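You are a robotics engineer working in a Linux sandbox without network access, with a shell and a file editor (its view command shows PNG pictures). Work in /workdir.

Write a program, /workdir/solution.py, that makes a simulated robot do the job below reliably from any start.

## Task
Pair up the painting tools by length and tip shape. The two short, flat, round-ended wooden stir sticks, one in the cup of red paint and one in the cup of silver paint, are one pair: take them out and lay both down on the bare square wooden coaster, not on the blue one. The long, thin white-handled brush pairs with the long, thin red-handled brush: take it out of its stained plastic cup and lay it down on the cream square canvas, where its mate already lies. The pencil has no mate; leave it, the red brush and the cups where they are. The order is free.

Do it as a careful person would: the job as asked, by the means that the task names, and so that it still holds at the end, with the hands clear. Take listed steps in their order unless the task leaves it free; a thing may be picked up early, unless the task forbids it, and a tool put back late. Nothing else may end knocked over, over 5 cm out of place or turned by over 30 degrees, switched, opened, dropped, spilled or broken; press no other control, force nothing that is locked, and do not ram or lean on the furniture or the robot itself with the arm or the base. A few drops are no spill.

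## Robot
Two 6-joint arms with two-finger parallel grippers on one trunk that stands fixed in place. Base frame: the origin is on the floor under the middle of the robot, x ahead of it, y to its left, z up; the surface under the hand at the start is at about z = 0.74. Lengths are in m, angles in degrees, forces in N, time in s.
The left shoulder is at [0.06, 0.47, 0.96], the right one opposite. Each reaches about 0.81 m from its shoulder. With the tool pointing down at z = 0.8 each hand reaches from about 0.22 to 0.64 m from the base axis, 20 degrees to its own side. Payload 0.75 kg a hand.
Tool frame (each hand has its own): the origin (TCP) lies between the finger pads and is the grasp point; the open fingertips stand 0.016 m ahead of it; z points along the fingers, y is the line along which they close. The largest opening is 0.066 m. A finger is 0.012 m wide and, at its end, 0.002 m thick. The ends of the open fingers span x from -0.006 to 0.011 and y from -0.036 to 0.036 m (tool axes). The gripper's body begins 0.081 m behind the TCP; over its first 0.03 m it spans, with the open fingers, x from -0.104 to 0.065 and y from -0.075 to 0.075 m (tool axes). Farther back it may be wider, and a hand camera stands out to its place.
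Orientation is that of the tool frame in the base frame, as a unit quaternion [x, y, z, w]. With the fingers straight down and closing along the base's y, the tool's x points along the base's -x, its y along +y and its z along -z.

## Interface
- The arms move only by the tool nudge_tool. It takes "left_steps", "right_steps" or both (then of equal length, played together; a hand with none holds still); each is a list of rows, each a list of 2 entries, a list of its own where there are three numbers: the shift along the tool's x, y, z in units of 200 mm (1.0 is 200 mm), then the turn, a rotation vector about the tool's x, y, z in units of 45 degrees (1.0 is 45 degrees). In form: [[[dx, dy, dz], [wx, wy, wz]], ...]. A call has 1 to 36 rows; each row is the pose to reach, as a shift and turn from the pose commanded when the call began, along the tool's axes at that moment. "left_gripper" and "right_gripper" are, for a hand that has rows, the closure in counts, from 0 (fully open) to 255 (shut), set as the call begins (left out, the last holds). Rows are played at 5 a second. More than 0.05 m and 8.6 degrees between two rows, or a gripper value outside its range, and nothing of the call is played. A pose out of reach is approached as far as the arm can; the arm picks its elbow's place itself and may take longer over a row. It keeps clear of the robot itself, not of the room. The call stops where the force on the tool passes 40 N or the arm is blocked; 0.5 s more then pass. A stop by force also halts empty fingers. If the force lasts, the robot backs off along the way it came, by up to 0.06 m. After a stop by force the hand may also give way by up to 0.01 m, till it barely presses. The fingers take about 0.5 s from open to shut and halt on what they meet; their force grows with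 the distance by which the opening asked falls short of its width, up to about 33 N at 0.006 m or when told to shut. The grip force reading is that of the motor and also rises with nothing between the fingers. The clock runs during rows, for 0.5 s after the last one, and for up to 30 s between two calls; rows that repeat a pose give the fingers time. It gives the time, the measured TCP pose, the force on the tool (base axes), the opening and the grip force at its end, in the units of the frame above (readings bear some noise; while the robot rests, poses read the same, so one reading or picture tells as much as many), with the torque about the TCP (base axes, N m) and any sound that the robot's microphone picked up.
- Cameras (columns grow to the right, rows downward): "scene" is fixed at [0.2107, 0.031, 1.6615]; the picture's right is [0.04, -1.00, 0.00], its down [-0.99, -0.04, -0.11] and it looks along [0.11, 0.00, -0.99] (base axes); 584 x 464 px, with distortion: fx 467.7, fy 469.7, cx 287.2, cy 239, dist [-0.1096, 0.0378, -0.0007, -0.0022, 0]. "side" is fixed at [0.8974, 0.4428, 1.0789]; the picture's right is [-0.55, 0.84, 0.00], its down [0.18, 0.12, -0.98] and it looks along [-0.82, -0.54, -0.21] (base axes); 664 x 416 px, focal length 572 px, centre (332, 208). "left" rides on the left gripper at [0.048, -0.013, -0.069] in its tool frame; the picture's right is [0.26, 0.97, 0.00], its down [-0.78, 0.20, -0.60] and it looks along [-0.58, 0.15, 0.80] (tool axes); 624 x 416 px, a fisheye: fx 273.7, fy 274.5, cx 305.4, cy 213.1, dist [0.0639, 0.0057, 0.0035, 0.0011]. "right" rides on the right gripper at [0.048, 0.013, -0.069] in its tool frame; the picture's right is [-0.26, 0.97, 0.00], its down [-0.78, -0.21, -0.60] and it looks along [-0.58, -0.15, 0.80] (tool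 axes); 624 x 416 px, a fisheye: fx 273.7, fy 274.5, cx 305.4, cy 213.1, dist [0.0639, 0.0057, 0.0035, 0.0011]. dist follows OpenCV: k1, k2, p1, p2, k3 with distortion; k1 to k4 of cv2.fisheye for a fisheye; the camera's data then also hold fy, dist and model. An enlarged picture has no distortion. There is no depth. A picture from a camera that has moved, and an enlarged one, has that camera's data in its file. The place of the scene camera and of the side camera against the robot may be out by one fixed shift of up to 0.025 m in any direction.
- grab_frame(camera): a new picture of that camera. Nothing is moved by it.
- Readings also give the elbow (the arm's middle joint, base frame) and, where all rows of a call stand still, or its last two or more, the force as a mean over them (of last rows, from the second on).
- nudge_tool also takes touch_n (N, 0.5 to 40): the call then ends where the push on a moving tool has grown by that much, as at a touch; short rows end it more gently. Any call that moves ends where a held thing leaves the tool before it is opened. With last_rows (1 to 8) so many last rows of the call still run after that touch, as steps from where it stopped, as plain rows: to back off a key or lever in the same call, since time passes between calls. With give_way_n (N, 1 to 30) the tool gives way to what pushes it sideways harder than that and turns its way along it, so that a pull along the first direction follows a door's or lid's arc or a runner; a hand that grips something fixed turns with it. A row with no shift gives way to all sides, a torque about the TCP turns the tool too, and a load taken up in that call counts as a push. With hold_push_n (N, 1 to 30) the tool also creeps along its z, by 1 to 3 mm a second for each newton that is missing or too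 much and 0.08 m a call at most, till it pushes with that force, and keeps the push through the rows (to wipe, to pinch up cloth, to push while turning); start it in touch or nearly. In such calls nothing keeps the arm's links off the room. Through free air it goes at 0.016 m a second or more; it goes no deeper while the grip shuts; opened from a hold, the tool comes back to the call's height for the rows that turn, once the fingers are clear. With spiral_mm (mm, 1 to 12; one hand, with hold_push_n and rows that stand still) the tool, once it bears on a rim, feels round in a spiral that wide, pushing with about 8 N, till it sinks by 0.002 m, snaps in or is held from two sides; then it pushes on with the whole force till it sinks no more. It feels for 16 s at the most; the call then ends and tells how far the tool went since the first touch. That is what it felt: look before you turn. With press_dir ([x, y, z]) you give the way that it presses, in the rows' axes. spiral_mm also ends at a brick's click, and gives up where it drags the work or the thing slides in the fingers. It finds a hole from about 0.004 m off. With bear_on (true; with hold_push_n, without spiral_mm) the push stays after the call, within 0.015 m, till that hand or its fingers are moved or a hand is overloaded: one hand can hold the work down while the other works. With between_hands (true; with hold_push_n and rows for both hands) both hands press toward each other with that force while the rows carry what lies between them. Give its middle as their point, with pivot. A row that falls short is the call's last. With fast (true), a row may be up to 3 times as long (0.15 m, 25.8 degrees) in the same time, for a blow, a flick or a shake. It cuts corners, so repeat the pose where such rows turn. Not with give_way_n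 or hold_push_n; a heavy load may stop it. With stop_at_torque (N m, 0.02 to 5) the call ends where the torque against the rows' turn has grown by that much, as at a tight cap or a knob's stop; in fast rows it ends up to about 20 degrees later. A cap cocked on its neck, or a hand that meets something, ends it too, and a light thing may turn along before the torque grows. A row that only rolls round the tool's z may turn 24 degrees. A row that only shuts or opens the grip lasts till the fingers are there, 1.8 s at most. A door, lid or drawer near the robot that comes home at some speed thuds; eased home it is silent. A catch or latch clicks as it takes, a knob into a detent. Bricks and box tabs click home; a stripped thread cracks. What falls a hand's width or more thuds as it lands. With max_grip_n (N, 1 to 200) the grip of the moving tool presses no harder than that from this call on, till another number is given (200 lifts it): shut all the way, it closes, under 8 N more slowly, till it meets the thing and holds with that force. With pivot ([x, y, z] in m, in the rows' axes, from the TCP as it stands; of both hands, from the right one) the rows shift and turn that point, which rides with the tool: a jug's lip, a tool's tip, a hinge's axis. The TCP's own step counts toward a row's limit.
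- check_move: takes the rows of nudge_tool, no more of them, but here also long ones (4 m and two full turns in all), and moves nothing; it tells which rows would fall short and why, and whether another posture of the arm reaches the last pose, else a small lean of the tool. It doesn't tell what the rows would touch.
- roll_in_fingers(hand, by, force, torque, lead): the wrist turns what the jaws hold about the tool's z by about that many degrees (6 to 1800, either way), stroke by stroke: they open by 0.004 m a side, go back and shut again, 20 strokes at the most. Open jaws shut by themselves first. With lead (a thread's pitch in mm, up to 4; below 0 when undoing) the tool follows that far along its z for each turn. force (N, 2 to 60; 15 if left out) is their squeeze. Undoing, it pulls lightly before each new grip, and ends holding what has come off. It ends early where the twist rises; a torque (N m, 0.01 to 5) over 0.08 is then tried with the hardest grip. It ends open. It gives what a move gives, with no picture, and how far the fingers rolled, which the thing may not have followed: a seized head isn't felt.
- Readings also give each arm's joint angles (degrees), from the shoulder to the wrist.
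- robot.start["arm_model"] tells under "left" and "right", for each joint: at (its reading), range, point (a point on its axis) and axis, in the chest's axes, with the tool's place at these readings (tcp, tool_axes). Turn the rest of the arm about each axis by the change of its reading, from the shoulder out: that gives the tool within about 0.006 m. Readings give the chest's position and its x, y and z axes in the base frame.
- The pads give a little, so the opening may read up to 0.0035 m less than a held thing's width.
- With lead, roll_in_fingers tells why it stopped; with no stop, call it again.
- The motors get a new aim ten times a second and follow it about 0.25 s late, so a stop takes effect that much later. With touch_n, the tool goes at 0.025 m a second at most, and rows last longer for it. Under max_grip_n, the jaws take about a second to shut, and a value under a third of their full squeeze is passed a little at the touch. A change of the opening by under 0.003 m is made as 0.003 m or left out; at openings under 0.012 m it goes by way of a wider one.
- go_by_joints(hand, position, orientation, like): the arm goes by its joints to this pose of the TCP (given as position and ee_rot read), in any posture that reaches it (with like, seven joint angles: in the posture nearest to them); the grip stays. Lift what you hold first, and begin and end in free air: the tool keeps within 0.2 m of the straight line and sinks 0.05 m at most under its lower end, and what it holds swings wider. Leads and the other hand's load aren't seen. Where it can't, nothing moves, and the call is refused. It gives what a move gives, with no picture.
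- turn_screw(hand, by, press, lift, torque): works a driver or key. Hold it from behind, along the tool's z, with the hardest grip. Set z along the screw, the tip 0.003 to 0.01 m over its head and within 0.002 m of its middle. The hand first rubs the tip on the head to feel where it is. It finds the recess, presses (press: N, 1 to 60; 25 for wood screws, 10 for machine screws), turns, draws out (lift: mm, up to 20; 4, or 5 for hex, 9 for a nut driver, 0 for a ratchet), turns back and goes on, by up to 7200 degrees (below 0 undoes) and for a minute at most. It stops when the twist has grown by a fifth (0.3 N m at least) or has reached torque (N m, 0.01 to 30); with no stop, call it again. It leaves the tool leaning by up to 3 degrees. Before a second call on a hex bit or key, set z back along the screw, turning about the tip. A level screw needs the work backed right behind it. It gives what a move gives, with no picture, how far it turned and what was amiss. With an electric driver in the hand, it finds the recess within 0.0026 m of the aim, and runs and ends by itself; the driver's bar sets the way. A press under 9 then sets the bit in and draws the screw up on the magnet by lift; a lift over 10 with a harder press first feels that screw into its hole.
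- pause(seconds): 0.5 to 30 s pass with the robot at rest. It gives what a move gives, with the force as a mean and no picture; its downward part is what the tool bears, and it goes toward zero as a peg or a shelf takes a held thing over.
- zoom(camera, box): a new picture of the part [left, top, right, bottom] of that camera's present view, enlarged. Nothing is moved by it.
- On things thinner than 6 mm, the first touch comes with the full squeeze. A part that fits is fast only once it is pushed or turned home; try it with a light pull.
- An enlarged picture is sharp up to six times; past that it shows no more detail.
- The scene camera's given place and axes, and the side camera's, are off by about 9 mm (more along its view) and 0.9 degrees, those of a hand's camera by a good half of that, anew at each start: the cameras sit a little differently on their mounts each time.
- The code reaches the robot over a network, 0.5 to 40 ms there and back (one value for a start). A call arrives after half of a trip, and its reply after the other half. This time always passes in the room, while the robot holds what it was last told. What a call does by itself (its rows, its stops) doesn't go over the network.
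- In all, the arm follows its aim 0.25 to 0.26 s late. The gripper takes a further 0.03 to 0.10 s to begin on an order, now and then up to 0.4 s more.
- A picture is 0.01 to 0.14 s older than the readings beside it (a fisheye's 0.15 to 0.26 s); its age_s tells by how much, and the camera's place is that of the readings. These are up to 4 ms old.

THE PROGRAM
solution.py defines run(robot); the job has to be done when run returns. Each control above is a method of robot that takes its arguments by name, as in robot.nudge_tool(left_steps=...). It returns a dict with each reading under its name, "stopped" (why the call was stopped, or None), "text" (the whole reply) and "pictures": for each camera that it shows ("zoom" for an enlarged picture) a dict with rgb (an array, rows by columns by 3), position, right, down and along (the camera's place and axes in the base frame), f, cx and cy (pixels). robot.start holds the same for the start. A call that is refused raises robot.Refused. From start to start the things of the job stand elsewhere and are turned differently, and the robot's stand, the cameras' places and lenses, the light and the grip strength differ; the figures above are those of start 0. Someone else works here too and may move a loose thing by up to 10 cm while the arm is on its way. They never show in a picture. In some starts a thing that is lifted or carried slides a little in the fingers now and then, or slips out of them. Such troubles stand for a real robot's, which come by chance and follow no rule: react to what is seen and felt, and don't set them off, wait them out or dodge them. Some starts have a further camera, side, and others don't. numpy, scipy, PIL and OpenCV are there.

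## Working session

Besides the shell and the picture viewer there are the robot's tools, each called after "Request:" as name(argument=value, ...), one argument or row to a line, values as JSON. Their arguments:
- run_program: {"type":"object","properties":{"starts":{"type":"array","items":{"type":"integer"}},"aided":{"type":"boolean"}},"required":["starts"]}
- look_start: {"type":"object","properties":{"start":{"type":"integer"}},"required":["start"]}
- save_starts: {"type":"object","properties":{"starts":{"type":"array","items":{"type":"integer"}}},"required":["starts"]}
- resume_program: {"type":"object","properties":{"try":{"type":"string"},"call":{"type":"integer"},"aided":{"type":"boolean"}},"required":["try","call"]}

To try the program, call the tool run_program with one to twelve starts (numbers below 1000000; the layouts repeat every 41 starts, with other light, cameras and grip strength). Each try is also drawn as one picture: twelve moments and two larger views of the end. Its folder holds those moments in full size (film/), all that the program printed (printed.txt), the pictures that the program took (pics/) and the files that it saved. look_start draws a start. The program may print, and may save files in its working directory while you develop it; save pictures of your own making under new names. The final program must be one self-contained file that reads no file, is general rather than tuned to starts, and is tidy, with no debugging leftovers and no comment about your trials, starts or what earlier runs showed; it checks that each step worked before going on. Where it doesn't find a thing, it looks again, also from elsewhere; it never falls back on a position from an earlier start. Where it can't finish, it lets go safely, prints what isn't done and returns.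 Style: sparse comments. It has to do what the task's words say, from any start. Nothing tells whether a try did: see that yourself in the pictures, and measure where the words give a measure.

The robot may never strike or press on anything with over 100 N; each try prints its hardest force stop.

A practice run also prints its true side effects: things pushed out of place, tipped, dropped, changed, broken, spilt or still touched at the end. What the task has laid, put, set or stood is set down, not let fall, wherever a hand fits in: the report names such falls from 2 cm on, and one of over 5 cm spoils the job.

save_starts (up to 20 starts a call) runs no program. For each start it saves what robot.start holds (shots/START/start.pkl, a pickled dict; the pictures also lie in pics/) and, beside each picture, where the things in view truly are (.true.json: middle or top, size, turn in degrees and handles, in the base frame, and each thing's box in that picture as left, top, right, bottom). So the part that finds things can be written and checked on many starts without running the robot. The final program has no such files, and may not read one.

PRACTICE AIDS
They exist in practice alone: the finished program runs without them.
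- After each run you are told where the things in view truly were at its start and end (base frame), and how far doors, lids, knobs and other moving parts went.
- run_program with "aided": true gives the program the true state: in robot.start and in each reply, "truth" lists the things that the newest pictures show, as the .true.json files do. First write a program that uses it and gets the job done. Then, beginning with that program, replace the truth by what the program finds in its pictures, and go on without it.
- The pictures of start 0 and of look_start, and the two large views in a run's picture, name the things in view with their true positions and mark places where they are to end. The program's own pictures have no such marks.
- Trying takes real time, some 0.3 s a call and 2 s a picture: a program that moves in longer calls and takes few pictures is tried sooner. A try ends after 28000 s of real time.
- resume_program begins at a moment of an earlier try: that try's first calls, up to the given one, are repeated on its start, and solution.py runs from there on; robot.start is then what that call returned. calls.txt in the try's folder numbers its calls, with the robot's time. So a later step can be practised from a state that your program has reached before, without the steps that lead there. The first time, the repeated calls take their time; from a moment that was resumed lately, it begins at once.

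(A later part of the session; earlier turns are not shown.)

```bash
cd /workdir; cat dev/geom.py dev/plan.py
```

```text
"""Lays the two stir sticks on the wooden coaster and the white brush on the canvas."""
import contextlib
import copy
from collections import namedtuple
from functools import lru_cache, partial
from itertools import chain
from operator import itemgetter

import cv2
import numpy as np
from scipy import ndimage
from scipy.spatial import cKDTree
from scipy.spatial.transform import Rotation

UP = np.array([0.0, 0.0, 1.0])
TABLE = 0.74
OPEN = 0.066
FINGER_TIP = 0.016


def unit(v):
    v = np.asarray(v, float)
    return v / np.maximum(np.linalg.norm(v, axis=-1, keepdims=True), 1e-12)


def heading(degrees):
    a = np.radians(degrees)
    return np.stack([np.cos(a), np.sin(a), 0.0 * a], -1)


def bearing(v):
    return float(np.degrees(np.arctan2(v[1], v[0])))


def wrap(degrees, period=360.0):
    return (degrees + period / 2) % period - period / 2


def turn(vector):
    return Rotation.from_rotvec(vector).as_matrix()


def turn_vector(matrix):
    return Rotation.from_matrix(matrix).as_rotvec()


def levelling(normal):
    """The smallest turn that sets normal upright."""
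    axis = np.cross(normal, UP)
    return turn(unit(axis) * np.arctan2(np.linalg.norm(axis), normal[2]))


def lattice(xs, ys, zs):
    return np.array([(x, y, z) for x in xs for y in ys for z in zs])


def main_axis(points):
    return np.linalg.svd((points - points.mean(0)) * [1, 1, 0], full_matrices=False)[2][0]


def ramp(value, zero, one):
    return np.clip((value - zero) / (one - zero), 0.0, 1.0)


def tool_axes(azimuth, tilt):
    """Fingers down, the hand facing azimuth, then swung forward by tilt."""
    f, t = heading(azimuth), np.radians(tilt)
    z = f * np.sin(t) - UP * np.cos(t)
    x = -f * np.cos(t) - UP * np.sin(t)
    return np.column_stack([x, np.cross(z, x), z])


class View:
    """A picture with its camera model."""

    def __init__(self, picture):
        self.rgb = np.asarray(picture["rgb"], np.float32)
        self.h, self.w = self.rgb.shape[:2]
        self.origin = np.array(picture["position"], float)
        u, _, vt = np.linalg.svd(np.column_stack([picture[k] for k in ("right", "down", "along")]))
        self.axes = u @ vt
        self.f = np.array([picture["f"], picture.get("fy", picture["f"])], float)
        self.c = np.array([picture["cx"], picture["cy"]], float)
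        self.fisheye = picture.get("model") == "fisheye"
        self.dist = None if picture.get("dist") is None else np.array(picture["dist"], float)

    def project(self, points):
        q = (np.asarray(points, float) - self.origin) @ self.axes
        k = self.dist
        if self.fisheye:
            r = np.maximum(np.hypot(q[..., 0], q[..., 1]), 1e-9)
            a = np.arctan2(r, q[..., 2])
            s = np.minimum(a * a, 3.0)
            xy = q[..., :2] * (a * (1 + s * (k[0] + s * (k[1] + s * (k[2] + s * k[3])))) / r)[..., None]
        else:
            xy = q[..., :2] / np.maximum(q[..., 2:], 1e-4)
            if k is not None:
                x, y = xy[..., 0], xy[..., 1]
                s = np.minimum(x * x + y * y, 2.0)
                g = 1 + s * (k[0] + s * (k[1] + s * k[4]))
                xy = np.stack([x * g + 2 * k[2] * x * y + k[3] * (s + 2 * x * x),
                               y * g + k[2] * (s + 2 * y * y) + 2 * k[3] * x * y], -1)
        return xy * self.f + self.c

    def at_height(self, point, z):
        """Where the line of sight through point meets the level z."""
        return self.origin + (point - self.origin) * (z - self.origin[2]) / (point[2] - self.origin[2])

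    def inside(self, pixels, margin=1.0):
        x, y = pixels[..., 0], pixels[..., 1]
        return (x >= margin) & (y >= margin) & (x <= self.w - 1 - margin) & (y <= self.h - 1 - margin)


def sample(image, pixels):
    shape = pixels.shape[:-1]
    flat = np.clip(pixels.reshape(-1, 2), -1e4, 1e4).astype(np.float32)
    count = len(flat)
    flat = np.resize(flat, (-(-count // 512), 512, 2))
    out = cv2.remap(image, flat, None, cv2.INTER_LINEAR, borderMode=cv2.BORDER_REPLICATE)
    return out.reshape((-1,) + image.shape[2:])[:count].reshape(shape + image.shape[2:])


class Reach:
    """Closed-form joint angles of one arm, elbow up."""

    def __init__(self, model, chest):
        points = np.array(model["point"], float) + chest
        self.shoulder = points[1]
        upper, fore = points[3] - points[1], points[5] - points[3]
        self.upper, self.fore = np.linalg.norm(upper), np.linalg.norm(fore)
        self.span = self.upper + self.fore - 0.004
        self.hand = np.linalg.norm(np.array(model["tcp"]) + chest - points[5])
        self.crank = model["at"][3] - np.degrees(np.arccos(unit(upper) @ unit(fore)))
        self.limits = np.array(model["range"], float)[[1, 3, 4, 5, 6]]

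    def solve(self, p, axes):
        """Gives the joint angles from the shoulder's pitch on, the elbow and the wrist."""
        wrist = p - self.hand * axes[:, 2]
        w = wrist - self.shoulder
        cosine = (w @ w - self.upper ** 2 - self.fore ** 2) / (2 * self.upper * self.fore)
        bend = np.arccos(np.clip(cosine, -1, 1))
        a1 = np.arctan2(np.hypot(w[0], w[1]), w[2]) - np.arctan2(
            self.fore * np.sin(bend), self.upper + self.fore * np.cos(bend))
        out = unit([w[0], w[1], 0.0])
        side = np.array([-out[1], out[0], 0.0])
        along = out * np.sin(a1 + bend) + UP * np.cos(a1 + bend)
        under = out * np.cos(a1 + bend) - UP * np.sin(a1 + bend)
        z = axes[:, 2]
        twist = np.arctan2(z @ side, z @ under)
        hinge = side * np.cos(twist) - under * np.sin(twist)
        angles = np.degrees([a1, bend, twist, np.arccos(np.clip(z @ along, -1, 1)),
                             np.arctan2(hinge @ axes[:, 0], hinge @ axes[:, 1])])
        angles += [-self.crank, self.crank, 0, 0, 0]
        return angles, self.shoulder + self.upper * (out * np.sin(a1) + UP * np.cos(a1)), wrist

    def margin(self, q, wrist):
        """Degrees left to the nearest joint limit or straight wrist; 1.5 mm of reach count as one."""
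        room = np.minimum(q - self.limits[:, 0], self.limits[:, 1] - q)
        return min(room[0] * 2, *room[1:], q[3] - 4, 1 + (self.span - np.linalg.norm(wrist - self.shoulder)) / 0.0015)

    def ease(self, p, axes):
        """Draws a pose in toward the shoulder, at its height, until it is within reach."""
        w = p - self.hand * axes[:, 2] - self.shoulder
        farthest = np.sqrt(max(self.span ** 2 - w[2] ** 2, 0.01))
        up, out, _ = self.upper * heading(self.limits[0, 1] + self.crank - 0.5)
        if w[2] < up * self.span / self.upper:
            farthest = min(farthest, out + np.sqrt(max(self.fore ** 2 - (w[2] - up) ** 2, 0.0)))
        return p - unit(w * [1, 1, 0]) * max(np.hypot(w[0], w[1]) - farthest, 0.0), axes

    def split(self, p, axes):
        """Orientation as a swing from straight down and a heading counted from the arm's plane."""
        z = axes[:, 2]
        swing = np.cross(-UP, z)
        swing = unit(swing) * np.arctan2(np.linalg.norm(swing), -z[2])
        facing = bearing(-(turn(-swing) @ axes)[:, 0])
        plane = bearing(p - self.hand * z - self.shoulder)
        return swing, plane + wrap(facing - plane)

    def path(self, p0, axes0, p1, axes1, step=0.03, angle=7.0):
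        s0, h0 = self.split(p0, axes0)
        s1, h1 = self.split(p1, axes1)
        if np.linalg.norm(turn_vector(axes0.T @ axes1)) < 0.3:
            h1 = h0 + wrap(h1 - h0)
        swept = abs(h1 - h0) + np.degrees(np.linalg.norm(s1 - s0))
        n = int(max(1, np.ceil(np.linalg.norm(p1 - p0) / step), np.ceil(swept / angle)))
        return [(p0 + (p1 - p0) * t, turn(s0 + (s1 - s0) * t) @ tool_axes(h0 + (h1 - h0) * t, 0))
                for t in np.arange(1, n + 1) / n]


class Layout:
    """What one survey of the table has found."""

    def __init__(self):
        self.squares, self.rods, self.cups = {}, {}, []
        self.busy = self.bulky = np.zeros((0, 3))
        self.by_hand, self.unseen = set(), set()

    def add(self, rod):
        """Enters a tool; what it shows of red or black is no mark of the square under it."""
        self.rods[rod.tool] = rod
        line = cKDTree(rod.at(np.linspace(0, rod.tool.length, 40))[:, :2])
        for square in self.squares.values():
            square.marks = {colour: local[line.query(square.place(local)[:, :2])[0] > 0.007]
                            for colour, local in square.marks.items()}

    def recall(self, earlier):
        """The squares and the tools laid on them stay where they were while they are out of sight."""
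        self.unseen = {tool for tool in earlier.rods if tool not in self.rods and earlier.done(tool)}
        self.by_hand |= earlier.by_hand - self.squares.keys() - self.rods.keys()
        self.squares = {**earlier.squares, **self.squares}
        self.rods.update({tool: earlier.rods[tool] for tool in self.unseen})

    def shift(self, by):
        """Moves all that the fixed camera has found."""
        for things in (self.squares, self.rods):
            things.update({key: things[key].moved(np.r_[by, np.zeros(4)]) for key in things.keys() - self.by_hand})
        self.cups = [cup + by for cup in self.cups]
        self.busy, self.bulky = self.busy + by, self.bulky + by

    def knows(self, tool):
        return tool in self.rods and tool.goal in self.squares

    def done(self, tool):
        if not self.knows(tool) or self.rods[tool].standing:
            return False
        rod, square = self.rods[tool], self.squares[tool.goal]
        return square.covers(rod.middle, -0.012) and square.covers(rod.spine()).mean() > 0.55

    def company(self, tool):
        """Points of what already lies where this tool is to go."""
        square = self.squares[tool.goal]
        return np.vstack([square.load()] + [
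            rod.spine() for other, rod in self.rods.items()
            if other is not tool and not rod.standing and square.covers(rod.spine(), 0.01).any()])


class Relief:
    """The heights of points as a grid, widened by so many cells level and so many more sloping."""

    CELL, CORNER, CELLS = 0.005, np.array([-0.2, -0.9]), (260, 360)

    def __init__(self, points, level, sloping):
        self.grid = np.full(self.CELLS, TABLE, np.float32)
        np.maximum.at(self.grid, self.cells(points), points[:, 2])
        for k in range(level + sloping):
            kernel = cv2.getStructuringElement(cv2.MORPH_RECT if k % 2 else cv2.MORPH_CROSS, (3, 3))
            self.grid = np.maximum(self.grid, cv2.dilate(self.grid, kernel) - (0.0 if k < level else 0.015))

    def cells(self, points):
        cells = np.rint((points[:, :2] - self.CORNER) / self.CELL).astype(int)
        return tuple(np.clip(cells, 0, np.array(self.CELLS) - 1).T)

    def over(self, points):
        return points[:, 2] - self.grid[self.cells(points)]

    def room(self, points):
        return float(self.over(points).min())


class Terrain:
    """What stands on the table: closely, and widened for safety with unknown things taken as low or as tall."""

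    def __init__(self, layout, without):
        known = [lattice(np.arange(-0.2, 0.17, 0.01), np.arange(-0.9, 0.9, 0.01), (0.835,))]
        known += [points for square in layout.squares.values() for points in (square.spread(1.0, 45), square.load() + UP * 0.004)]
        known += [rod.spine() + UP * tool.half_thick for tool, rod in layout.rods.items() if tool is not without]
        known += [np.r_[cup[:2], TABLE + PLASTIC_CUP.height] + heading(np.arange(0, 360, 10)) * radius
                  for cup in layout.cups for radius in (0.008, 0.018, 0.028)]
        unknown = layout.bulky
        for square in layout.squares.values():
            unknown = unknown[~square.covers(unknown, 0.012)]
        for cup in layout.cups:
            unknown = unknown[np.linalg.norm(unknown[:, :2] - cup[:2], axis=1) > 0.05]
        low, tall = (np.vstack(known + [unknown * [1, 1, 0] + UP * (TABLE + height)]) for height in (0.036, 0.1))
        self.close, self.low, self.tall = Relief(low, 1, 0), Relief(low, 3, 4), Relief(tall, 3, 4)


HAND_BODY = np.vstack([
    lattice((-0.02, 0.02), (-0.03, 0.0, 0.03), (-0.045,)),
    lattice((-0.03, 0.03), np.linspace(-0.075, 0.075, 7), (-0.081, -0.111)),
    lattice((-0.104, -0.08, -0.055), (-0.03, 0.0, 0.03), (-0.081, -0.14)),
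    lattice((0.045, 0.065), (-0.025, 0.0, 0.025), (-0.064, -0.085, -0.111)),
    lattice((-0.045, 0.045), (-0.04, 0.0, 0.04), (-0.15, -0.2))])
FINGER_ENDS = lattice((-0.005, 0.005), (-0.008, 0.008), (FINGER_TIP,))
NARROW, LOOSE = 0.028, 0.017
FINGERS = {gap: finger_hulls(gap).reshape(-1, 3) for gap in (NARROW, LOOSE)}
HOVER, SAG = 0.035, 0.02
STAND_OFF = 0.085


class Hold:
    """How a tool sits in the fingers: gripped so far from its clean end, at this angle to them and this far out.

    With a skew, the fingers come down askew to a lying tool and turn it as they close.
    With a cant, they lean to one side. They come down with this gap.
    """

    def __init__(self, tool, station, angle, depth, skew=0.0, cant=0.0, gap=NARROW):
        self.tool, self.station, self.angle, self.depth = tool, station, angle, depth
        self.skew, self.cant, self.gap = skew, cant, gap
        a = np.radians(angle)
        along, across = np.array([-np.sin(a), 0.0, np.cos(a)]), np.array([0.0, np.sign(angle), 0.0])
        self.axes = np.column_stack([along, across, np.cross(along, across)])
        self.tip = np.array([0.0, 0.0, depth]) - along * station

    @staticmethod
    def of(rod, p, axes):
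        tip, along = axes.T @ (rod.tip - p), axes.T @ rod.axes[:, 0]
        station = -tip[0] / along[0]
        return Hold(rod.tool, station, np.degrees(np.arctan2(-along[0], along[2])), tip[2] + station * along[2])

    def hand_for(self, rod, skew=0.0, cant=0.0):
        axes = turn(UP * np.radians(skew)) @ rod.axes @ turn([np.radians(cant), 0.0, 0.0]) @ self.axes.T
        return rod.at(self.station) - axes[:, 2] * self.depth, axes

    def taking(self, rod):
        return self.hand_for(rod, self.skew, self.cant)

    def rod_in(self, p, axes):
        return Rod(self.tool, p + axes @ self.tip, axes @ self.axes)

    @lru_cache(maxsize=512)
    def lowered(self, dip):
        """The hand's pose with the fingertips and the tool's far end at z = 0 and its middle over the origin."""
        slope, lever = 0.0, max(self.tool.length - self.station, 0.06)
        for _ in range(3):
            rod = Rod.through(self.tool, np.zeros(3), 0.0, slope + dip)
            p, axes = self.hand_for(rod)
            lift = -(p + FINGER_ENDS @ axes.T)[:, 2].min()
            slope = np.degrees(np.clip((rod.at(self.station)[2] + lift - self.tool.half_thick) / lever, 0, 0.3))
        return p + UP * lift, axes

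    def laying(self, spot, azimuth, dip):
        (p, axes), spin = self.lowered(dip), turn(UP * np.radians(azimuth))
        return spot + spin @ p, spin @ axes


def strain(reach, terrain, poses):
    """How awkward these poses are for an arm; inf if one is out of reach or touches something."""
    margin, points = np.inf, []
    for p, axes in poses:
        angles, elbow, wrist = reach.solve(p, axes)
        margin = min(margin, reach.margin(angles, wrist))
        if margin < 1:
            return np.inf
        points += [p + HAND_BODY @ axes.T, wrist + np.linspace(0, 0.8, 7)[:, None] * (elbow - wrist) - UP * 0.045]
    points = np.vstack(points)
    room = terrain.low.room(points)
    if room < 0.004:
        return np.inf
    return (3 * ramp(margin, 26, 2) ** 2 + 8 * ramp(margin, 9, 1) ** 2 + 4 * ramp(room, 0.045, 0) ** 2
            + 0.6 * ramp(terrain.tall.room(points), 0.0, -0.02))


def way_out(rod):
    """The shift that takes a tool out of its cup, or off what it lies on."""
    if not rod.standing:
        return UP * 0.03
    direction = UP * 1.3 - rod.axes[:, 0]
    return direction * (rod.rim[2] + 0.024 - rod.at(rod.tool.length)[2]) / direction[2]


def holds(rod, tried):
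    """The holds that suit a tool, as lists of (cost, hold) that differ only in how the fingers come down.

    Holds like those that were tried on it as it lay cost more. The fingers may truly lean to one side
    and pass over a flat stick, so each new try at it cants them another way.
    """
    tool = rod.tool
    if rod.standing:
        return [[(((angle - 60) / 25) ** 2 + 2.0 * (sign < 0), Hold(tool, tool.grip, sign * angle, 0.004))]
                for angle in range(30, 76, 4) for sign in (1, -1)]
    if tool.flat:
        cant = (0.0, 4.0, -4.0)[len(tried) % 3]
        ways = [((skew / 10) ** 2, (skew, cant, NARROW)) for skew in (0, 12, -12)] + [(1.5, (0, cant, LOOSE))]
    else:
        ways = [((skew / 18) ** 2, (skew, 0, NARROW)) for skew in (0, 15, -15, 30, -30, 45, -45)]
        ways += [(1.0 + (cant / 16) ** 2, (0, cant, LOOSE)) for cant in (0, 13, -13, 25, -25)]
    stations = zip(np.array([0.12, 0.22, 0.35, 0.5, 0.68, 0.85]) * tool.length, (1.5, 0.6, 0.15, 0.0, 1.5, 3.0))
    return [[(cost + extra + (lean / 22) ** 2 + 0.3 * (sign < 0)
              + sum(cost + (hold.station == station) * (1 + (hold.angle == sign * (90 - lean))) for hold in tried),
              Hold(tool, station, sign * (90 - lean), FINGER_TIP - tool.half_thick, *way)) for extra, way in ways]
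            for station, cost in stations for lean in (0, 12, 24, 34, 42, -12, -24, -34, -42) for sign in (1, -1)]


def effort(hand, terrain, rod, hold):
    p, axes = hold.taking(rod)
    cost = strain(hand.reach, terrain, [(p, axes), (p - axes[:, 2] * STAND_OFF, axes), (p + way_out(rod), axes)])
    if rod.standing or np.isinf(cost):
        return cost
    fingers = np.vstack([p + FINGERS[hold.gap] @ axes.T - axes[:, 2] * back for back in (0.0, 0.015)])
    fingers[:, 2] += rod.at(hold.station)[2] - rod.tool.half_thick - fingers[:, 2].min()
    swept = min(terrain.low.room(hold.rod_in(p, axes).spine()) - terrain.low.room(rod.spine()), 0.0)
    return (cost + 40 * np.sqrt(ramp(terrain.close.over(fingers), -0.001, -0.012).mean())
            + 10 * ramp(terrain.low.over(fingers), 0.0, -0.02).mean() + 4 * ramp(swept, 0.0, -0.02))


def grips(hands, terrain, rod, tried=()):
    """The ways to take a tool, easiest first, as (cost, hand, hold)."""
    options = [min(((cost + effort(hand, terrain, rod, hold), hand, hold) for cost, hold in alike), key=itemgetter(0))
               for alike in holds(rod, tried) for hand in hands]
    return sorted((option for option in options if np.isfinite(option[0])), key=itemgetter(0))[:50]


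def lanes(tool, square, company, first_of_two):
    """The places for a tool on a square, best first, as (cost, spot, azimuth)."""
    half, azimuths = square.surface.side / 2, bearing(square.axes[:, 0]) + np.arange(5, 360, 10)
    offsets = np.array([-0.5, 0.5]) * tool.spacing if first_of_two else np.linspace(-0.68, 0.68, 25) * half
    if len(company) > 2:
        azimuths = bearing(main_axis(company)) + np.arange(0, 360, 10)
    needed = tool.spacing * np.linspace(1.2, 0.6, 17).clip(max=1.0)[:, None]
    places = []
    for azimuth in azimuths:
        askew = 0.6 * np.sin(np.radians(azimuth - azimuths[0])) ** 2 * (len(company) > 2)
        for offset in offsets:
            spot = square.centre + heading(azimuth + 90) * offset
            spine = Rod.through(tool, spot, azimuth, 0.0).spine()
            gap = (np.linalg.norm(spine[:, None, :2] - company[:, :2], axis=2) / needed).min(initial=1.0)
            places.append((askew + 1.5 * (offset / half) ** 2 + 6 * ramp(abs(offset) / half, 0.35, 0.7) ** 2
                           + 2 * (1 - square.covers(spine).mean()) + 9 * ramp(gap, 1.0, 0.3) ** 1.5, spot, azimuth))
    return sorted(places, key=itemgetter(0))


Plan = namedtuple("Plan", "cost hand hold spot azimuth dip")


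def best_plan(terrain, options, places, afterwards=lambda spot, azimuth: 0.0):
    """Pairs a grip with a place. A dip lands the tool's far end first; a negative one gains reach."""
    best = Plan(np.inf, *[None] * 5)
    for place_cost, spot, azimuth in places:
        later = None
        for grip_cost, hand, hold in options:
            for dip, dip_cost in ((0.0, 0.0), (-5.0, 1.2), (8.0, 1.3), (16.0, 2.7), (-10.0, 3.0)):
                cost = place_cost + grip_cost + dip_cost
                if cost + (later or 0.0) >= best.cost:
                    break
                p, axes = hold.laying(spot, azimuth, dip)
                cost += strain(hand.reach, terrain, [(p, axes), (p + UP * HOVER, axes)])
                if cost < best.cost:
                    later = afterwards(spot, azimuth) if later is None else later
                    if cost + later < best.cost:
                        best = Plan(cost + later, hand, hold, spot, azimuth, dip)
    return best if best.hand else None
```

```bash
cd /workdir; cat dev/fit.py
```

```text
def balanced(rgb):
    """Colours relative to the white table cover."""
    pixels = rgb[::3, ::3].reshape(-1, 3)
    dim = pixels.min(1)
    bright = pixels[dim >= 0.75 * np.percentile(dim, 93)]
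    return (rgb / np.maximum(np.median(bright, 0), 1.0)).astype(np.float32)


def tints(image):
    """Brightness, red over green and green over blue."""
    total = image.sum(-1) / 3 + 0.05
    return image.mean(-1), (image[..., 0] - image[..., 1]) / total, (image[..., 1] - image[..., 2]) / total


def wooden(image):
    light, red, yellow = tints(image)
    brown = (ramp(red + yellow, 0.12, 0.22) * ramp(yellow - 0.35 * red, 0.0, 0.06)
             * ramp(red - 0.15 * yellow, -0.02, 0.03) * ramp(light, 0.12, 0.22))
    overexposed = ramp(image[..., 0], 0.95, 0.99) * ramp(yellow, 0.04, 0.1)
    return np.maximum(brown, overexposed)


def tan(image):
    """Wood, even where glare washes it out."""
    light, red, yellow = tints(image)
    washed = ramp(red + yellow, 0.06, 0.12) * ramp(yellow - 0.35 * red, -0.01, 0.015) * ramp(light, 0.6, 0.75)
    return np.maximum(wooden(image), washed)


def reddish(image):
    light, red, yellow = tints(image)
    return ramp(red - np.abs(yellow), 0.15, 0.45) * ramp(light, 0.04, 0.1)


def neutral(image):
    _, red, yellow = tints(image)
    return ramp(np.abs(red) + np.abs(yellow), 0.26, 0.14)


def pale(image):
    return neutral(image) * ramp(image.mean(-1), 0.45, 0.65)


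def silvery(image):
    light, red, yellow = tints(image)
    dull_or_blue = np.maximum(ramp(light, 0.92, 0.8), ramp(red + yellow, -0.03, -0.08))
    return neutral(image) * dull_or_blue * ramp(light, 0.12, 0.22) * ramp(red + yellow, 0.2, 0.08)


def sooty(image):
    return ramp(image.max(-1), 0.7, 0.4) * (1 - reddish(image))


def purple(image):
    _, red, yellow = tints(image)
    return ramp(np.minimum(red, -yellow), 0.0, 0.08) * (1 - reddish(image))


def grain_of(gx, gy, faint):
    """Edge directions as doubled angles, with strong and weak edges counting alike."""
    xx, yy, xy = (gx ** 2).sum(2), (gy ** 2).sum(2), (gx * gy).sum(2)
    return np.dstack([xx - yy, 2 * xy]) / (xx + yy + faint ** 2)[..., None]


def grain_along(tangents):
    return np.stack([tangents[..., 1] ** 2 - tangents[..., 0] ** 2, -2 * tangents[..., 0] * tangents[..., 1]], -1)


class Edges:
    """The edges of a view, and outlines fitted to them."""

    def __init__(self, view, hidden=None, faint=0.022):
        self.view, self.faint = view, faint
        self.sharp = balanced(view.rgb)
        self.image = cv2.GaussianBlur(self.sharp, (0, 0), 1.0)
        self.hidden = np.zeros((view.h, view.w), np.float32) if hidden is None else hidden.astype(np.float32)
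        self.gx = cv2.Sobel(self.image, cv2.CV_32F, 1, 0) / 8
        self.gy = cv2.Sobel(self.image, cv2.CV_32F, 0, 1) / 8
        self.grain = grain_of(self.gx, self.gy, faint) * (1 - self.hidden)[..., None]
        self.changed = np.ones_like(self.hidden)

    def trace(self, points, tangents):
        p = self.view.project(points)
        return p, unit(self.view.project(points + 2e-4 * tangents) - p)

    def open_at(self, p):
        return self.view.inside(p, 3) & (sample(self.hidden, p) < 0.05)

    def shows(self, colour, points):
        """How much of what is seen at these points has this colour."""
        p = self.view.project(points)
        return share(np.where(self.open_at(p), colour(sample(self.image, p)), np.nan))

    def roughness(self, colour, points):
        """How speckled the picture is at those points that have this colour."""
        p = self.view.project(points)
        p = p[self.open_at(p) & (colour(sample(self.image, p)) > 0.5)]
        slopes = np.hypot(*(np.linalg.norm(sample(g, p), axis=-1) for g in (self.gx, self.gy))) if len(p) else 0.0
        return float(np.median(slopes))

    def glares(self, points):
        """Where the picture is so overexposed that a white thing has no edge."""
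        return sample(self.view.rgb, self.view.project(points)).min(-1) > 246

    def scan(self, shape, seeds, anchor, radius, keep=5, step=3):
        """Slides each seed across the picture. Gives the best seeds with their shifts."""
        view = self.view
        scale = view.f[0] / ((anchor - view.origin) @ view.axes[:, 2])
        n = int(np.clip(radius * scale, step, 240) / step)
        pad = 2 * n * step + step
        grain = np.pad(cv2.GaussianBlur(self.grain, (0, 0), step * 0.8), ((pad, pad), (pad, pad), (0, 0)))
        scores = np.zeros((len(seeds), 2 * n + 1, 2 * n + 1), np.float32)
        for score, x in zip(scores, seeds):
            points, tangents, weights = shape(x, view.origin)
            p, t = self.trace(points, tangents)
            near = view.inside(p, -n * step)
            for (u, v), (a, b) in zip(np.rint(p[near]).astype(int) + pad, (grain_along(t) * weights[:, None])[near]):
                patch = grain[v - n * step:v + n * step + 1:step, u - n * step:u + n * step + 1:step]
                score += patch[..., 0] * a + patch[..., 1] * b
        best, which = scores.max(0), scores.argmax(0)
        rows, cols = np.nonzero(best == ndimage.maximum_filter(best, 5))
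        return [(np.array(seeds[which[rows[k], cols[k]]], float),
                 view.axes[:, :2] @ [cols[k] - n, rows[k] - n] * step / scale)
                for k in np.argsort(-best[rows, cols])[:keep]]

    def rank(self, points, tangents, weights):
        """Scores many placements of one outline at once."""
        p, t = self.trace(points, tangents)
        match = (sample(cv2.GaussianBlur(self.grain, (0, 0), 2.5), p) * grain_along(t)).sum(-1)
        return (match * self.view.inside(p)) @ weights

    def nearest(self, p, t, radius):
        normal = np.column_stack([-t[:, 1], t[:, 0]])
        offsets = np.arange(-radius - 0.5, radius + 0.6, 0.5)
        line = p[:, None] + normal[:, None] * offsets[:, None]
        slope = sum(sample(self.gx, line + k * t[:, None]) * normal[:, None, :1]
                    + sample(self.gy, line + k * t[:, None]) * normal[:, None, 1:] for k in (-2.0, 0.0, 2.0)) / 3
        size = np.linalg.norm(slope, axis=2)
        before, here, after = size[:, :-2], size[:, 1:-1], size[:, 2:]
        merit = (here >= before) * (here > after) * here / (here + 2 * self.faint)
        i, k = np.arange(len(p)), (merit * np.exp(-0.6 * (offsets[1:-1] / radius) ** 2)).argmax(1)
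        fine = 0.25 * (before[i, k] - after[i, k]) / np.minimum(before[i, k] - 2 * here[i, k] + after[i, k], -1e-9)
        return normal, offsets[1:-1][k] + np.clip(fine, -0.5, 0.5), ramp(merit[i, k], 0.12, 0.4)

    def refine(self, shape, x, spread, radii=(9, 6, 4, 3, 2.5, 2.5)):
        """Gives the fitted parameters, a score and how well each point lies on an edge (nan if hidden)."""
        x, eye = np.array(x, float), self.view.origin
        for radius in radii:
            points, tangents, weights = shape(x, eye)
            p, t = self.trace(points, tangents)
            normal, offset, trust = self.nearest(p, t, radius)
            trust = trust * weights * self.open_at(p)
            jacobian = np.column_stack([((self.view.project(shape(x + d, eye)[0]) - p) * normal).sum(1) / 0.01
                                        for d in np.diag(spread * 0.01)])
            move, soft = np.zeros(len(x)), max(0.8, radius / 3.5)
            for k in range(4):
                miss = offset - jacobian @ move
                w = trust / (1 + (miss / soft) ** 2 * (k > 0)) / (2.0 * soft) ** 2
                move = np.linalg.solve(jacobian.T @ (w[:, None] * jacobian) + np.eye(len(x)),
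                                       jacobian.T @ (w * offset) - x / spread)
            x = x + move * spread
        points, tangents, weights = shape(x, eye)
        p, t = self.trace(points, tangents)
        _, offset, trust = self.nearest(p, t, 3.0)
        support = np.where(self.open_at(p), trust * np.exp(-0.5 * (offset / 1.5) ** 2), np.nan)
        return x, float(np.nansum(support * weights) - 0.5 * np.sum((x / spread) ** 2)), support


def share(support):
    seen = np.isfinite(support)
    return float(support[seen].mean()) if seen.sum() >= 4 else 0.0


Surface = namedtuple("Surface", "name side top colour roughness")
COASTER = Surface("wooden coaster", 0.095, TABLE + 0.006, wooden, 0.02)
CANVAS = Surface("canvas", 0.2, TABLE + 0.036, pale, np.inf)

Cup = namedtuple("Cup", "radius height bead")
PAPER_CUP, PLASTIC_CUP = Cup(0.028, 0.055, 0.001), Cup(0.027, 0.06, 0.001)


class Stick:
    """The build of a tool, measured from its clean end, and how it leans in a cup."""

    flat, length, half_thick = True, 0.114, 0.001
    profile = ([0.0, 0.114], [0.00475, 0.00475])
    cup, tilt, middle, in_view = PAPER_CUP, 36.0, (0.0175, 0.051), 0.058
    grip, spacing, goal = 0.02, 0.026, COASTER
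    clean, marked = np.linspace(0.004, 0.05, 12), np.linspace(0.08, 0.108, 12)

    def __init__(self, name, handle, mark, paint):
        self.name, self.handle, self.mark, self.paint = name, handle, mark, paint

    def outline(self, tip, axes, eye, length):
        """axes: x from the clean end toward the other, y across, z out of the upper face."""
        ends = [(tip, -1.0)] + ([(tip + axes[:, 0] * self.length, 1.0)] if length >= self.length and self.flat else [])
        s = np.linspace(0.005, min(length, self.length - 0.005), int(length / 0.0025))
        half, wide = np.interp(s, *self.profile)[:, None], self.profile[1][0]
        spine = tip + s[:, None] * axes[:, 0]
        across = axes[:, 1] if self.flat else unit(np.cross(eye - tip, axes[:, 0]))
        points = [spine + across * half, spine - across * half]
        tangents = [np.tile(axes[:, 0], (2 * len(s), 1))]
        outward = [np.tile(across, (len(s), 1)), np.tile(-across, (len(s), 1))]
        a = np.radians(np.linspace(-66, 66, 7))[:, None]
        for end, sign in ends:
            out, deep = (sign * axes[:, 0], 0.0045) if self.flat else (unit(np.cross(eye - tip, across)), wide)
            points.append(end - sign * axes[:, 0] * deep + out * deep * np.cos(a) + across * wide * np.sin(a))
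            tangents.append(unit(across * wide * np.cos(a) - out * deep * np.sin(a)))
            outward.append(out * wide * np.cos(a) + across * deep * np.sin(a))
        points, outward = np.vstack(points), np.vstack(outward)
        if self.flat:
            sight = unit(eye - points)
            lean = -(sight * unit(outward)).sum(1) * np.sign(sight @ axes[:, 2])
            points = points + np.clip(lean * 30, -1, 1)[:, None] * self.half_thick * axes[:, 2]
        return points, np.vstack(tangents), np.r_[np.ones(2 * len(s)), np.full(len(points) - 2 * len(s), 2.0)]


class Brush(Stick):
    flat, length, half_thick = False, 0.16, 0.004
    profile = ([0.0, 0.01, 0.03, 0.05, 0.07, 0.09, 0.094, 0.148, 0.16],
               [0.0024, 0.0029, 0.0035, 0.0039, 0.004, 0.004, 0.0038, 0.0033, 0.001])
    cup, tilt, middle, in_view = PLASTIC_CUP, 30.0, (0.0253, 0.074), 0.116
    grip, spacing, goal = 0.05, 0.042, CANVAS
    clean, marked = np.linspace(0.008, 0.08, 12), np.r_[np.linspace(0.096, 0.114, 7), np.linspace(0.146, 0.153, 4)]


TOOLS = (Brush("white brush", pale, sooty, purple),
         Stick("silver stir stick", tan, silvery, sooty),
         Stick("red stir stick", tan, reddish, reddish))


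class Rod:
    """Where a tool is: its clean end, its axes and the middle of its cup's rim, if it stands in one."""

    def __init__(self, tool, tip, axes, rim=None, upright=np.eye(3)):
        self.tool, self.tip, self.axes, self.rim, self.upright = tool, tip, axes, rim, upright
        self.standing = rim is not None
        self.middle = self.at(tool.length / 2)

    @staticmethod
    def through(tool, middle, azimuth, slope, rim=None):
        axes = turn(UP * np.radians(azimuth)) @ turn([0.0, np.radians(slope), 0.0])
        return Rod(tool, middle - axes[:, 0] * tool.length / 2, axes, rim)

    @staticmethod
    def between(tool, tip, end):
        return Rod.through(tool, (tip + end) / 2, bearing(end - tip), np.degrees(np.arcsin(unit(tip - end)[2])))

    @staticmethod
    def leaning(tool, place, azimuth):
        foot = np.r_[place[:2], TABLE]
        middle = foot - heading(azimuth) * tool.middle[0] + UP * tool.middle[1]
        return Rod.through(tool, middle, azimuth, 90 - tool.tilt, foot + UP * tool.cup.height)

    def at(self, distance):
        return self.tip + np.multiply.outer(distance, self.axes[:, 0])

    def spine(self):
        return self.at(np.linspace(0, self.tool.length, 17))

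    def extent(self):
        if not self.standing:
            return self.spine()
        return np.vstack([self.tip, self.rim + heading(np.arange(0, 360, 45)) * self.tool.cup.radius])

    def moved(self, x):
        pivot, spin = self.rim if self.standing else self.middle, turn(x[3:6])
        return Rod(self.tool, pivot + x[:3] + spin @ (self.tip - pivot), spin @ self.axes @ turn([x[6], 0.0, 0.0]),
                   pivot + x[:3] if self.standing else None, spin @ self.upright)

    def shape(self, x, eye):
        rod, tool = self.moved(x), self.tool
        points, tangents, weights = tool.outline(rod.tip, rod.axes, eye, tool.in_view if rod.standing else tool.length)
        if rod.standing:
            ring, along, ones = rim_outline(rod.rim + x[7:10], rod.upright, tool.cup, x[10:12], eye)
            return np.vstack([points, ring]), np.vstack([tangents, along]), np.r_[weights, ones / 2]
        return points, tangents, weights

    def likeness(self, edges):
        """How well the colours along it suit the tool."""
        clean = edges.shows(self.tool.handle, self.at(self.tool.clean))
        marked = self.tool.marked[self.tool.marked < (self.tool.in_view if self.standing else np.inf)]
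        if not len(marked):
            return clean
        return min(clean, edges.shows(self.tool.mark, self.at(marked)), 1 - self.stray_red(edges))

    def stray_red(self, edges):
        """Red where the tool has none, on it or past its painted end, marks the red brush."""
        line = self.spine()
        if self.tool.mark is reddish:
            line = self.at(np.r_[self.tool.clean, self.tool.length + np.linspace(0.006, 0.02, 6)])
        return float(ramp(edges.shows(reddish, line), 0.08, 0.24))

    def runs_along(self, other):
        return (not self.standing and not other.standing and abs(self.axes[:, 0] @ other.axes[:, 0]) > 0.97
                and np.linalg.norm((other.spine() - self.middle)[:, :2], axis=1).min() < 0.025)


RIM_POINTS = 72


def rim_outline(centre, axes, cup, oval, eye):
    a = np.linspace(0, 2 * np.pi, RIM_POINTS // 2, endpoint=False)[:, None]
    ring = centre + (axes[:, 0] * np.cos(a) + axes[:, 1] * np.sin(a)) * (
        cup.radius + oval[0] * np.cos(2 * a) + oval[1] * np.sin(2 * a))
    along = axes[:, 1] * np.cos(a) - axes[:, 0] * np.sin(a)
    out = unit(np.cross(along, eye - ring)) * cup.bead
    return np.vstack([ring + out, ring - out]), np.vstack([along, along]), np.ones(RIM_POINTS)


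def locate_rod(edges, rod, spread, angles):
    """Fits a tool, with its cup's rim, near where it is expected. Gives it and the support for the fit."""
    eye, tool, angles = edges.view.origin, rod.tool, np.radians(np.broadcast_to(angles, 3))
    radius = 2.2 * spread[0] + 0.1 * angles[0]
    spread = np.r_[spread, angles, 0.12 if tool.flat else 1e-3]
    starts = []
    if rod.standing:
        spread = np.r_[spread, [0.0015] * 3, 0.001, 0.001]
        points, tangents, weights = tool.outline(rod.tip, rod.axes, eye, tool.in_view)
        spins = np.random.default_rng(0).normal(0, 1.3, (4000, 3)) * angles
        spins[:, 2] = wrap(spins[:, 2], 2 * np.pi)
        turns = Rotation.from_rotvec(spins).as_matrix().transpose(0, 2, 1)

        def rim(x, _):
            return rim_outline(rod.rim + x[:3], rod.upright, tool.cup, x[3:], eye)

        seeds = [np.r_[unit(rod.rim - eye) * d, 0, 0] for d in np.linspace(-0.7, 0.7, 7) * radius]
        for x, shift in edges.scan(rim, seeds, rod.rim, radius, keep=4):
            x[:3] += shift
            x = edges.refine(rim, x, np.r_[spread[:3] + 0.05 * angles[0], 0.001, 0.001], (6, 4, 3))[0]
            scores = edges.rank(rod.rim + x[:3] + (points - rod.rim) @ turns, tangents @ turns, weights)
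            for k in np.argsort(0.3 * ((spins / angles) ** 2).sum(1) - scores)[:2]:
                starts.append(np.r_[x[:3], spins[k], np.zeros(4), turn(-2 * UP * spins[k, 2])[:2, :2] @ x[3:]])
    else:
        seeds = [np.r_[unit(rod.middle - eye) * d * spread[2], rod.axes[:, 1] * b * angles[0] + UP * a * angles[2], 0]
                 for d in (-1.5, 0.0, 1.5) for a in np.linspace(-2, 2, 9) for b in (-1.2, 0.0, 1.2)]
        for x, shift in edges.scan(rod.shape, seeds, rod.middle, radius, keep=8):
            x[:3] += shift
            starts.append(x)

    def merit(fit):
        return fit[1] + 25 * rod.moved(fit[0]).likeness(edges)

    best = max((edges.refine(rod.shape, x, spread) for x in starts), key=merit)
    if not rod.standing:
        # A lying tool's shadow has much the same outline, so the places to either side are tried too.
        across = np.r_[unit(np.cross(rod.moved(best[0]).axes[:, 0], eye - rod.middle)), np.zeros(4)]
        starts = [best[0] + across * d for d in (-0.009, -0.005, 0.005, 0.009)] + [np.zeros(7)]
        best = max([best] + [edges.refine(rod.shape, x, spread, (5, 4, 3, 2.5)) for x in starts], key=merit)
    x, _, support = best
    if rod.standing and tool.handle is pale:
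        washed = edges.glares(rod.shape(x, eye)[0]) & (support < 0.5)
        support[np.flatnonzero(washed[:-RIM_POINTS])] = np.nan
    LOG('  rod', tool.name, x[:3] * 1e3, np.degrees(x[3:7]), share(support[:-RIM_POINTS] if rod.standing else support), share(support[-RIM_POINTS:]) if rod.standing else '', 'like', rod.moved(x).likeness(edges))
    if rod.standing:
        return rod.moved(x), min(share(support[:-RIM_POINTS]), 1.6 * share(support[-RIM_POINTS:]))
    LOG('    ends', np.round([share(support[-14:-7]), share(support[-7:])], 2))
    return rod.moved(x), min(share(support), share(support[-14:]) + 0.15 if tool.flat else 1.0, 1 - rod.moved(x).stray_red(edges))


class Square:
    """The coaster or the canvas, by the middle of its top."""

    def __init__(self, surface, centre, axes, marks=None):
        self.surface, self.centre, self.axes, self.marks = surface, centre, axes, marks or {}

    def place(self, local):
        return self.centre + local @ self.axes.T

    def local(self, points):
        return (points - self.centre) @ self.axes

    def covers(self, points, border=0.0):
        return np.abs(self.local(points)[..., :2]).max(-1) < self.surface.side / 2 + border

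    def spread(self, part, count=7):
        steps = np.linspace(-0.5, 0.5, count) * part * self.surface.side
        return self.place(lattice(steps, steps, (0.0,)))

    def load(self):
        """Points along the marked brush, which runs on past its marks at both ends."""
        local = np.vstack([*self.marks.values(), np.zeros((0, 3))])[::4]
        if len(local) > 2:
            local = np.vstack([local + main_axis(local) * d for d in (-0.05, 0.0, 0.05)])
        return self.place(local)

    def looks_right(self, edges, colour):
        inner = self.spread(0.8, 11)
        return edges.shows(colour, inner) > 0.55 and edges.roughness(colour, inner) < self.surface.roughness

    def moved(self, x):
        return Square(self.surface, self.centre + x[:3], turn(x[3:6]) @ self.axes, self.marks)

    def sides(self):
        outward = np.repeat(heading(np.arange(0, 360, 90)), 20, 0) @ self.axes.T
        tangents = np.cross(self.axes[:, 2], outward)
        steps = np.tile(np.linspace(-0.46, 0.46, 20), 4)[:, None]
        return self.centre + (outward / 2 + tangents * steps) * self.surface.side, tangents, outward

    def shape(self, x, eye):
        square = self.moved(x)
        points, tangents, outward = square.sides()
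        facing = ((eye - self.centre) * outward).sum(1) > self.surface.side / 2
        drop = facing[:, None] * (self.surface.top - TABLE) * square.axes[:, 2]
        return points - drop, tangents, np.ones(len(points))


FINGER_SECTIONS = [(0.005, 0.002, FINGER_TIP), (0.009, 0.0065, 0.001), (0.013, 0.011, -0.014), (0.017, 0.02, -0.028),
                   (0.021, 0.028, -0.042)]


def finger_hulls(gap):
    return np.array([np.vstack([lattice((-x, 0.0, x), side * (gap / 2 + np.array([0.0, y])), (z,))
                                for x, y, z in FINGER_SECTIONS]) for side in (-1, 1)])


def finger_mask(view, p, axes, gap):
    mask = np.zeros((view.h, view.w), np.uint8)
    for hull in finger_hulls(gap):
        pixels = np.clip(view.project(p + hull @ axes.T), -5e3, 5e3)
        cv2.fillConvexPoly(mask, cv2.convexHull(np.rint(pixels).astype(np.int32)), 1)
    return cv2.dilate(mask, np.ones((11, 11), np.uint8))


def fingertip_outline():
    points, tangents, y = [], [], OPEN / 2
    lines = (((0.005, y, FINGER_TIP), (-0.005, y, FINGER_TIP), 0.2, 5),
             ((0.005, y + 0.0008, FINGER_TIP), (0.0123, y + 0.01, -0.014), 0.05, 10),
             ((-0.005, y, FINGER_TIP), (-0.013, y + 0.0015, -0.014), 0.05, 10))
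    for side in (-1, 1):
        for a, b, first, count in lines:
            a, b = np.multiply(a, (1, side, 1)), np.multiply(b, (1, side, 1))
            points += [a + (b - a) * t for t in np.linspace(first, 0.8, count)]
            tangents += [unit(b - a)] * count
    return np.array(points), np.array(tangents)


def fit_mount(view, p, axes):
    """How a hand camera lies against its stated place, seen from the open fingers: a shift and a turn in tool axes."""
    points, tangents = fingertip_outline()
    eye = axes.T @ (view.origin - p)

    def shape(x, _):
        spin = turn(x[3:6])
        return p + ((points - eye - x[:3]) @ spin + eye) @ axes.T, tangents @ spin @ axes.T, np.ones(len(points))

    edges = Edges(view, faint=0.1)
    seeds = [np.r_[axes.T @ view.axes[:, 2] * d, np.zeros(3)] for d in np.arange(-0.021, 0.022, 0.003)]
    fits = []
    for x, shift in edges.scan(shape, seeds, p + axes[:, 2] * FINGER_TIP, 0.014, step=2):
        x[:3] -= axes.T @ shift
        fits.append(edges.refine(shape, x, np.repeat([0.006, 0.007], 3), (5, 4, 3, 2.5, 2.5)))
    x, _, support = max(fits, key=itemgetter(1))
    return x, min(share(half) for half in np.split(support, 2))
```

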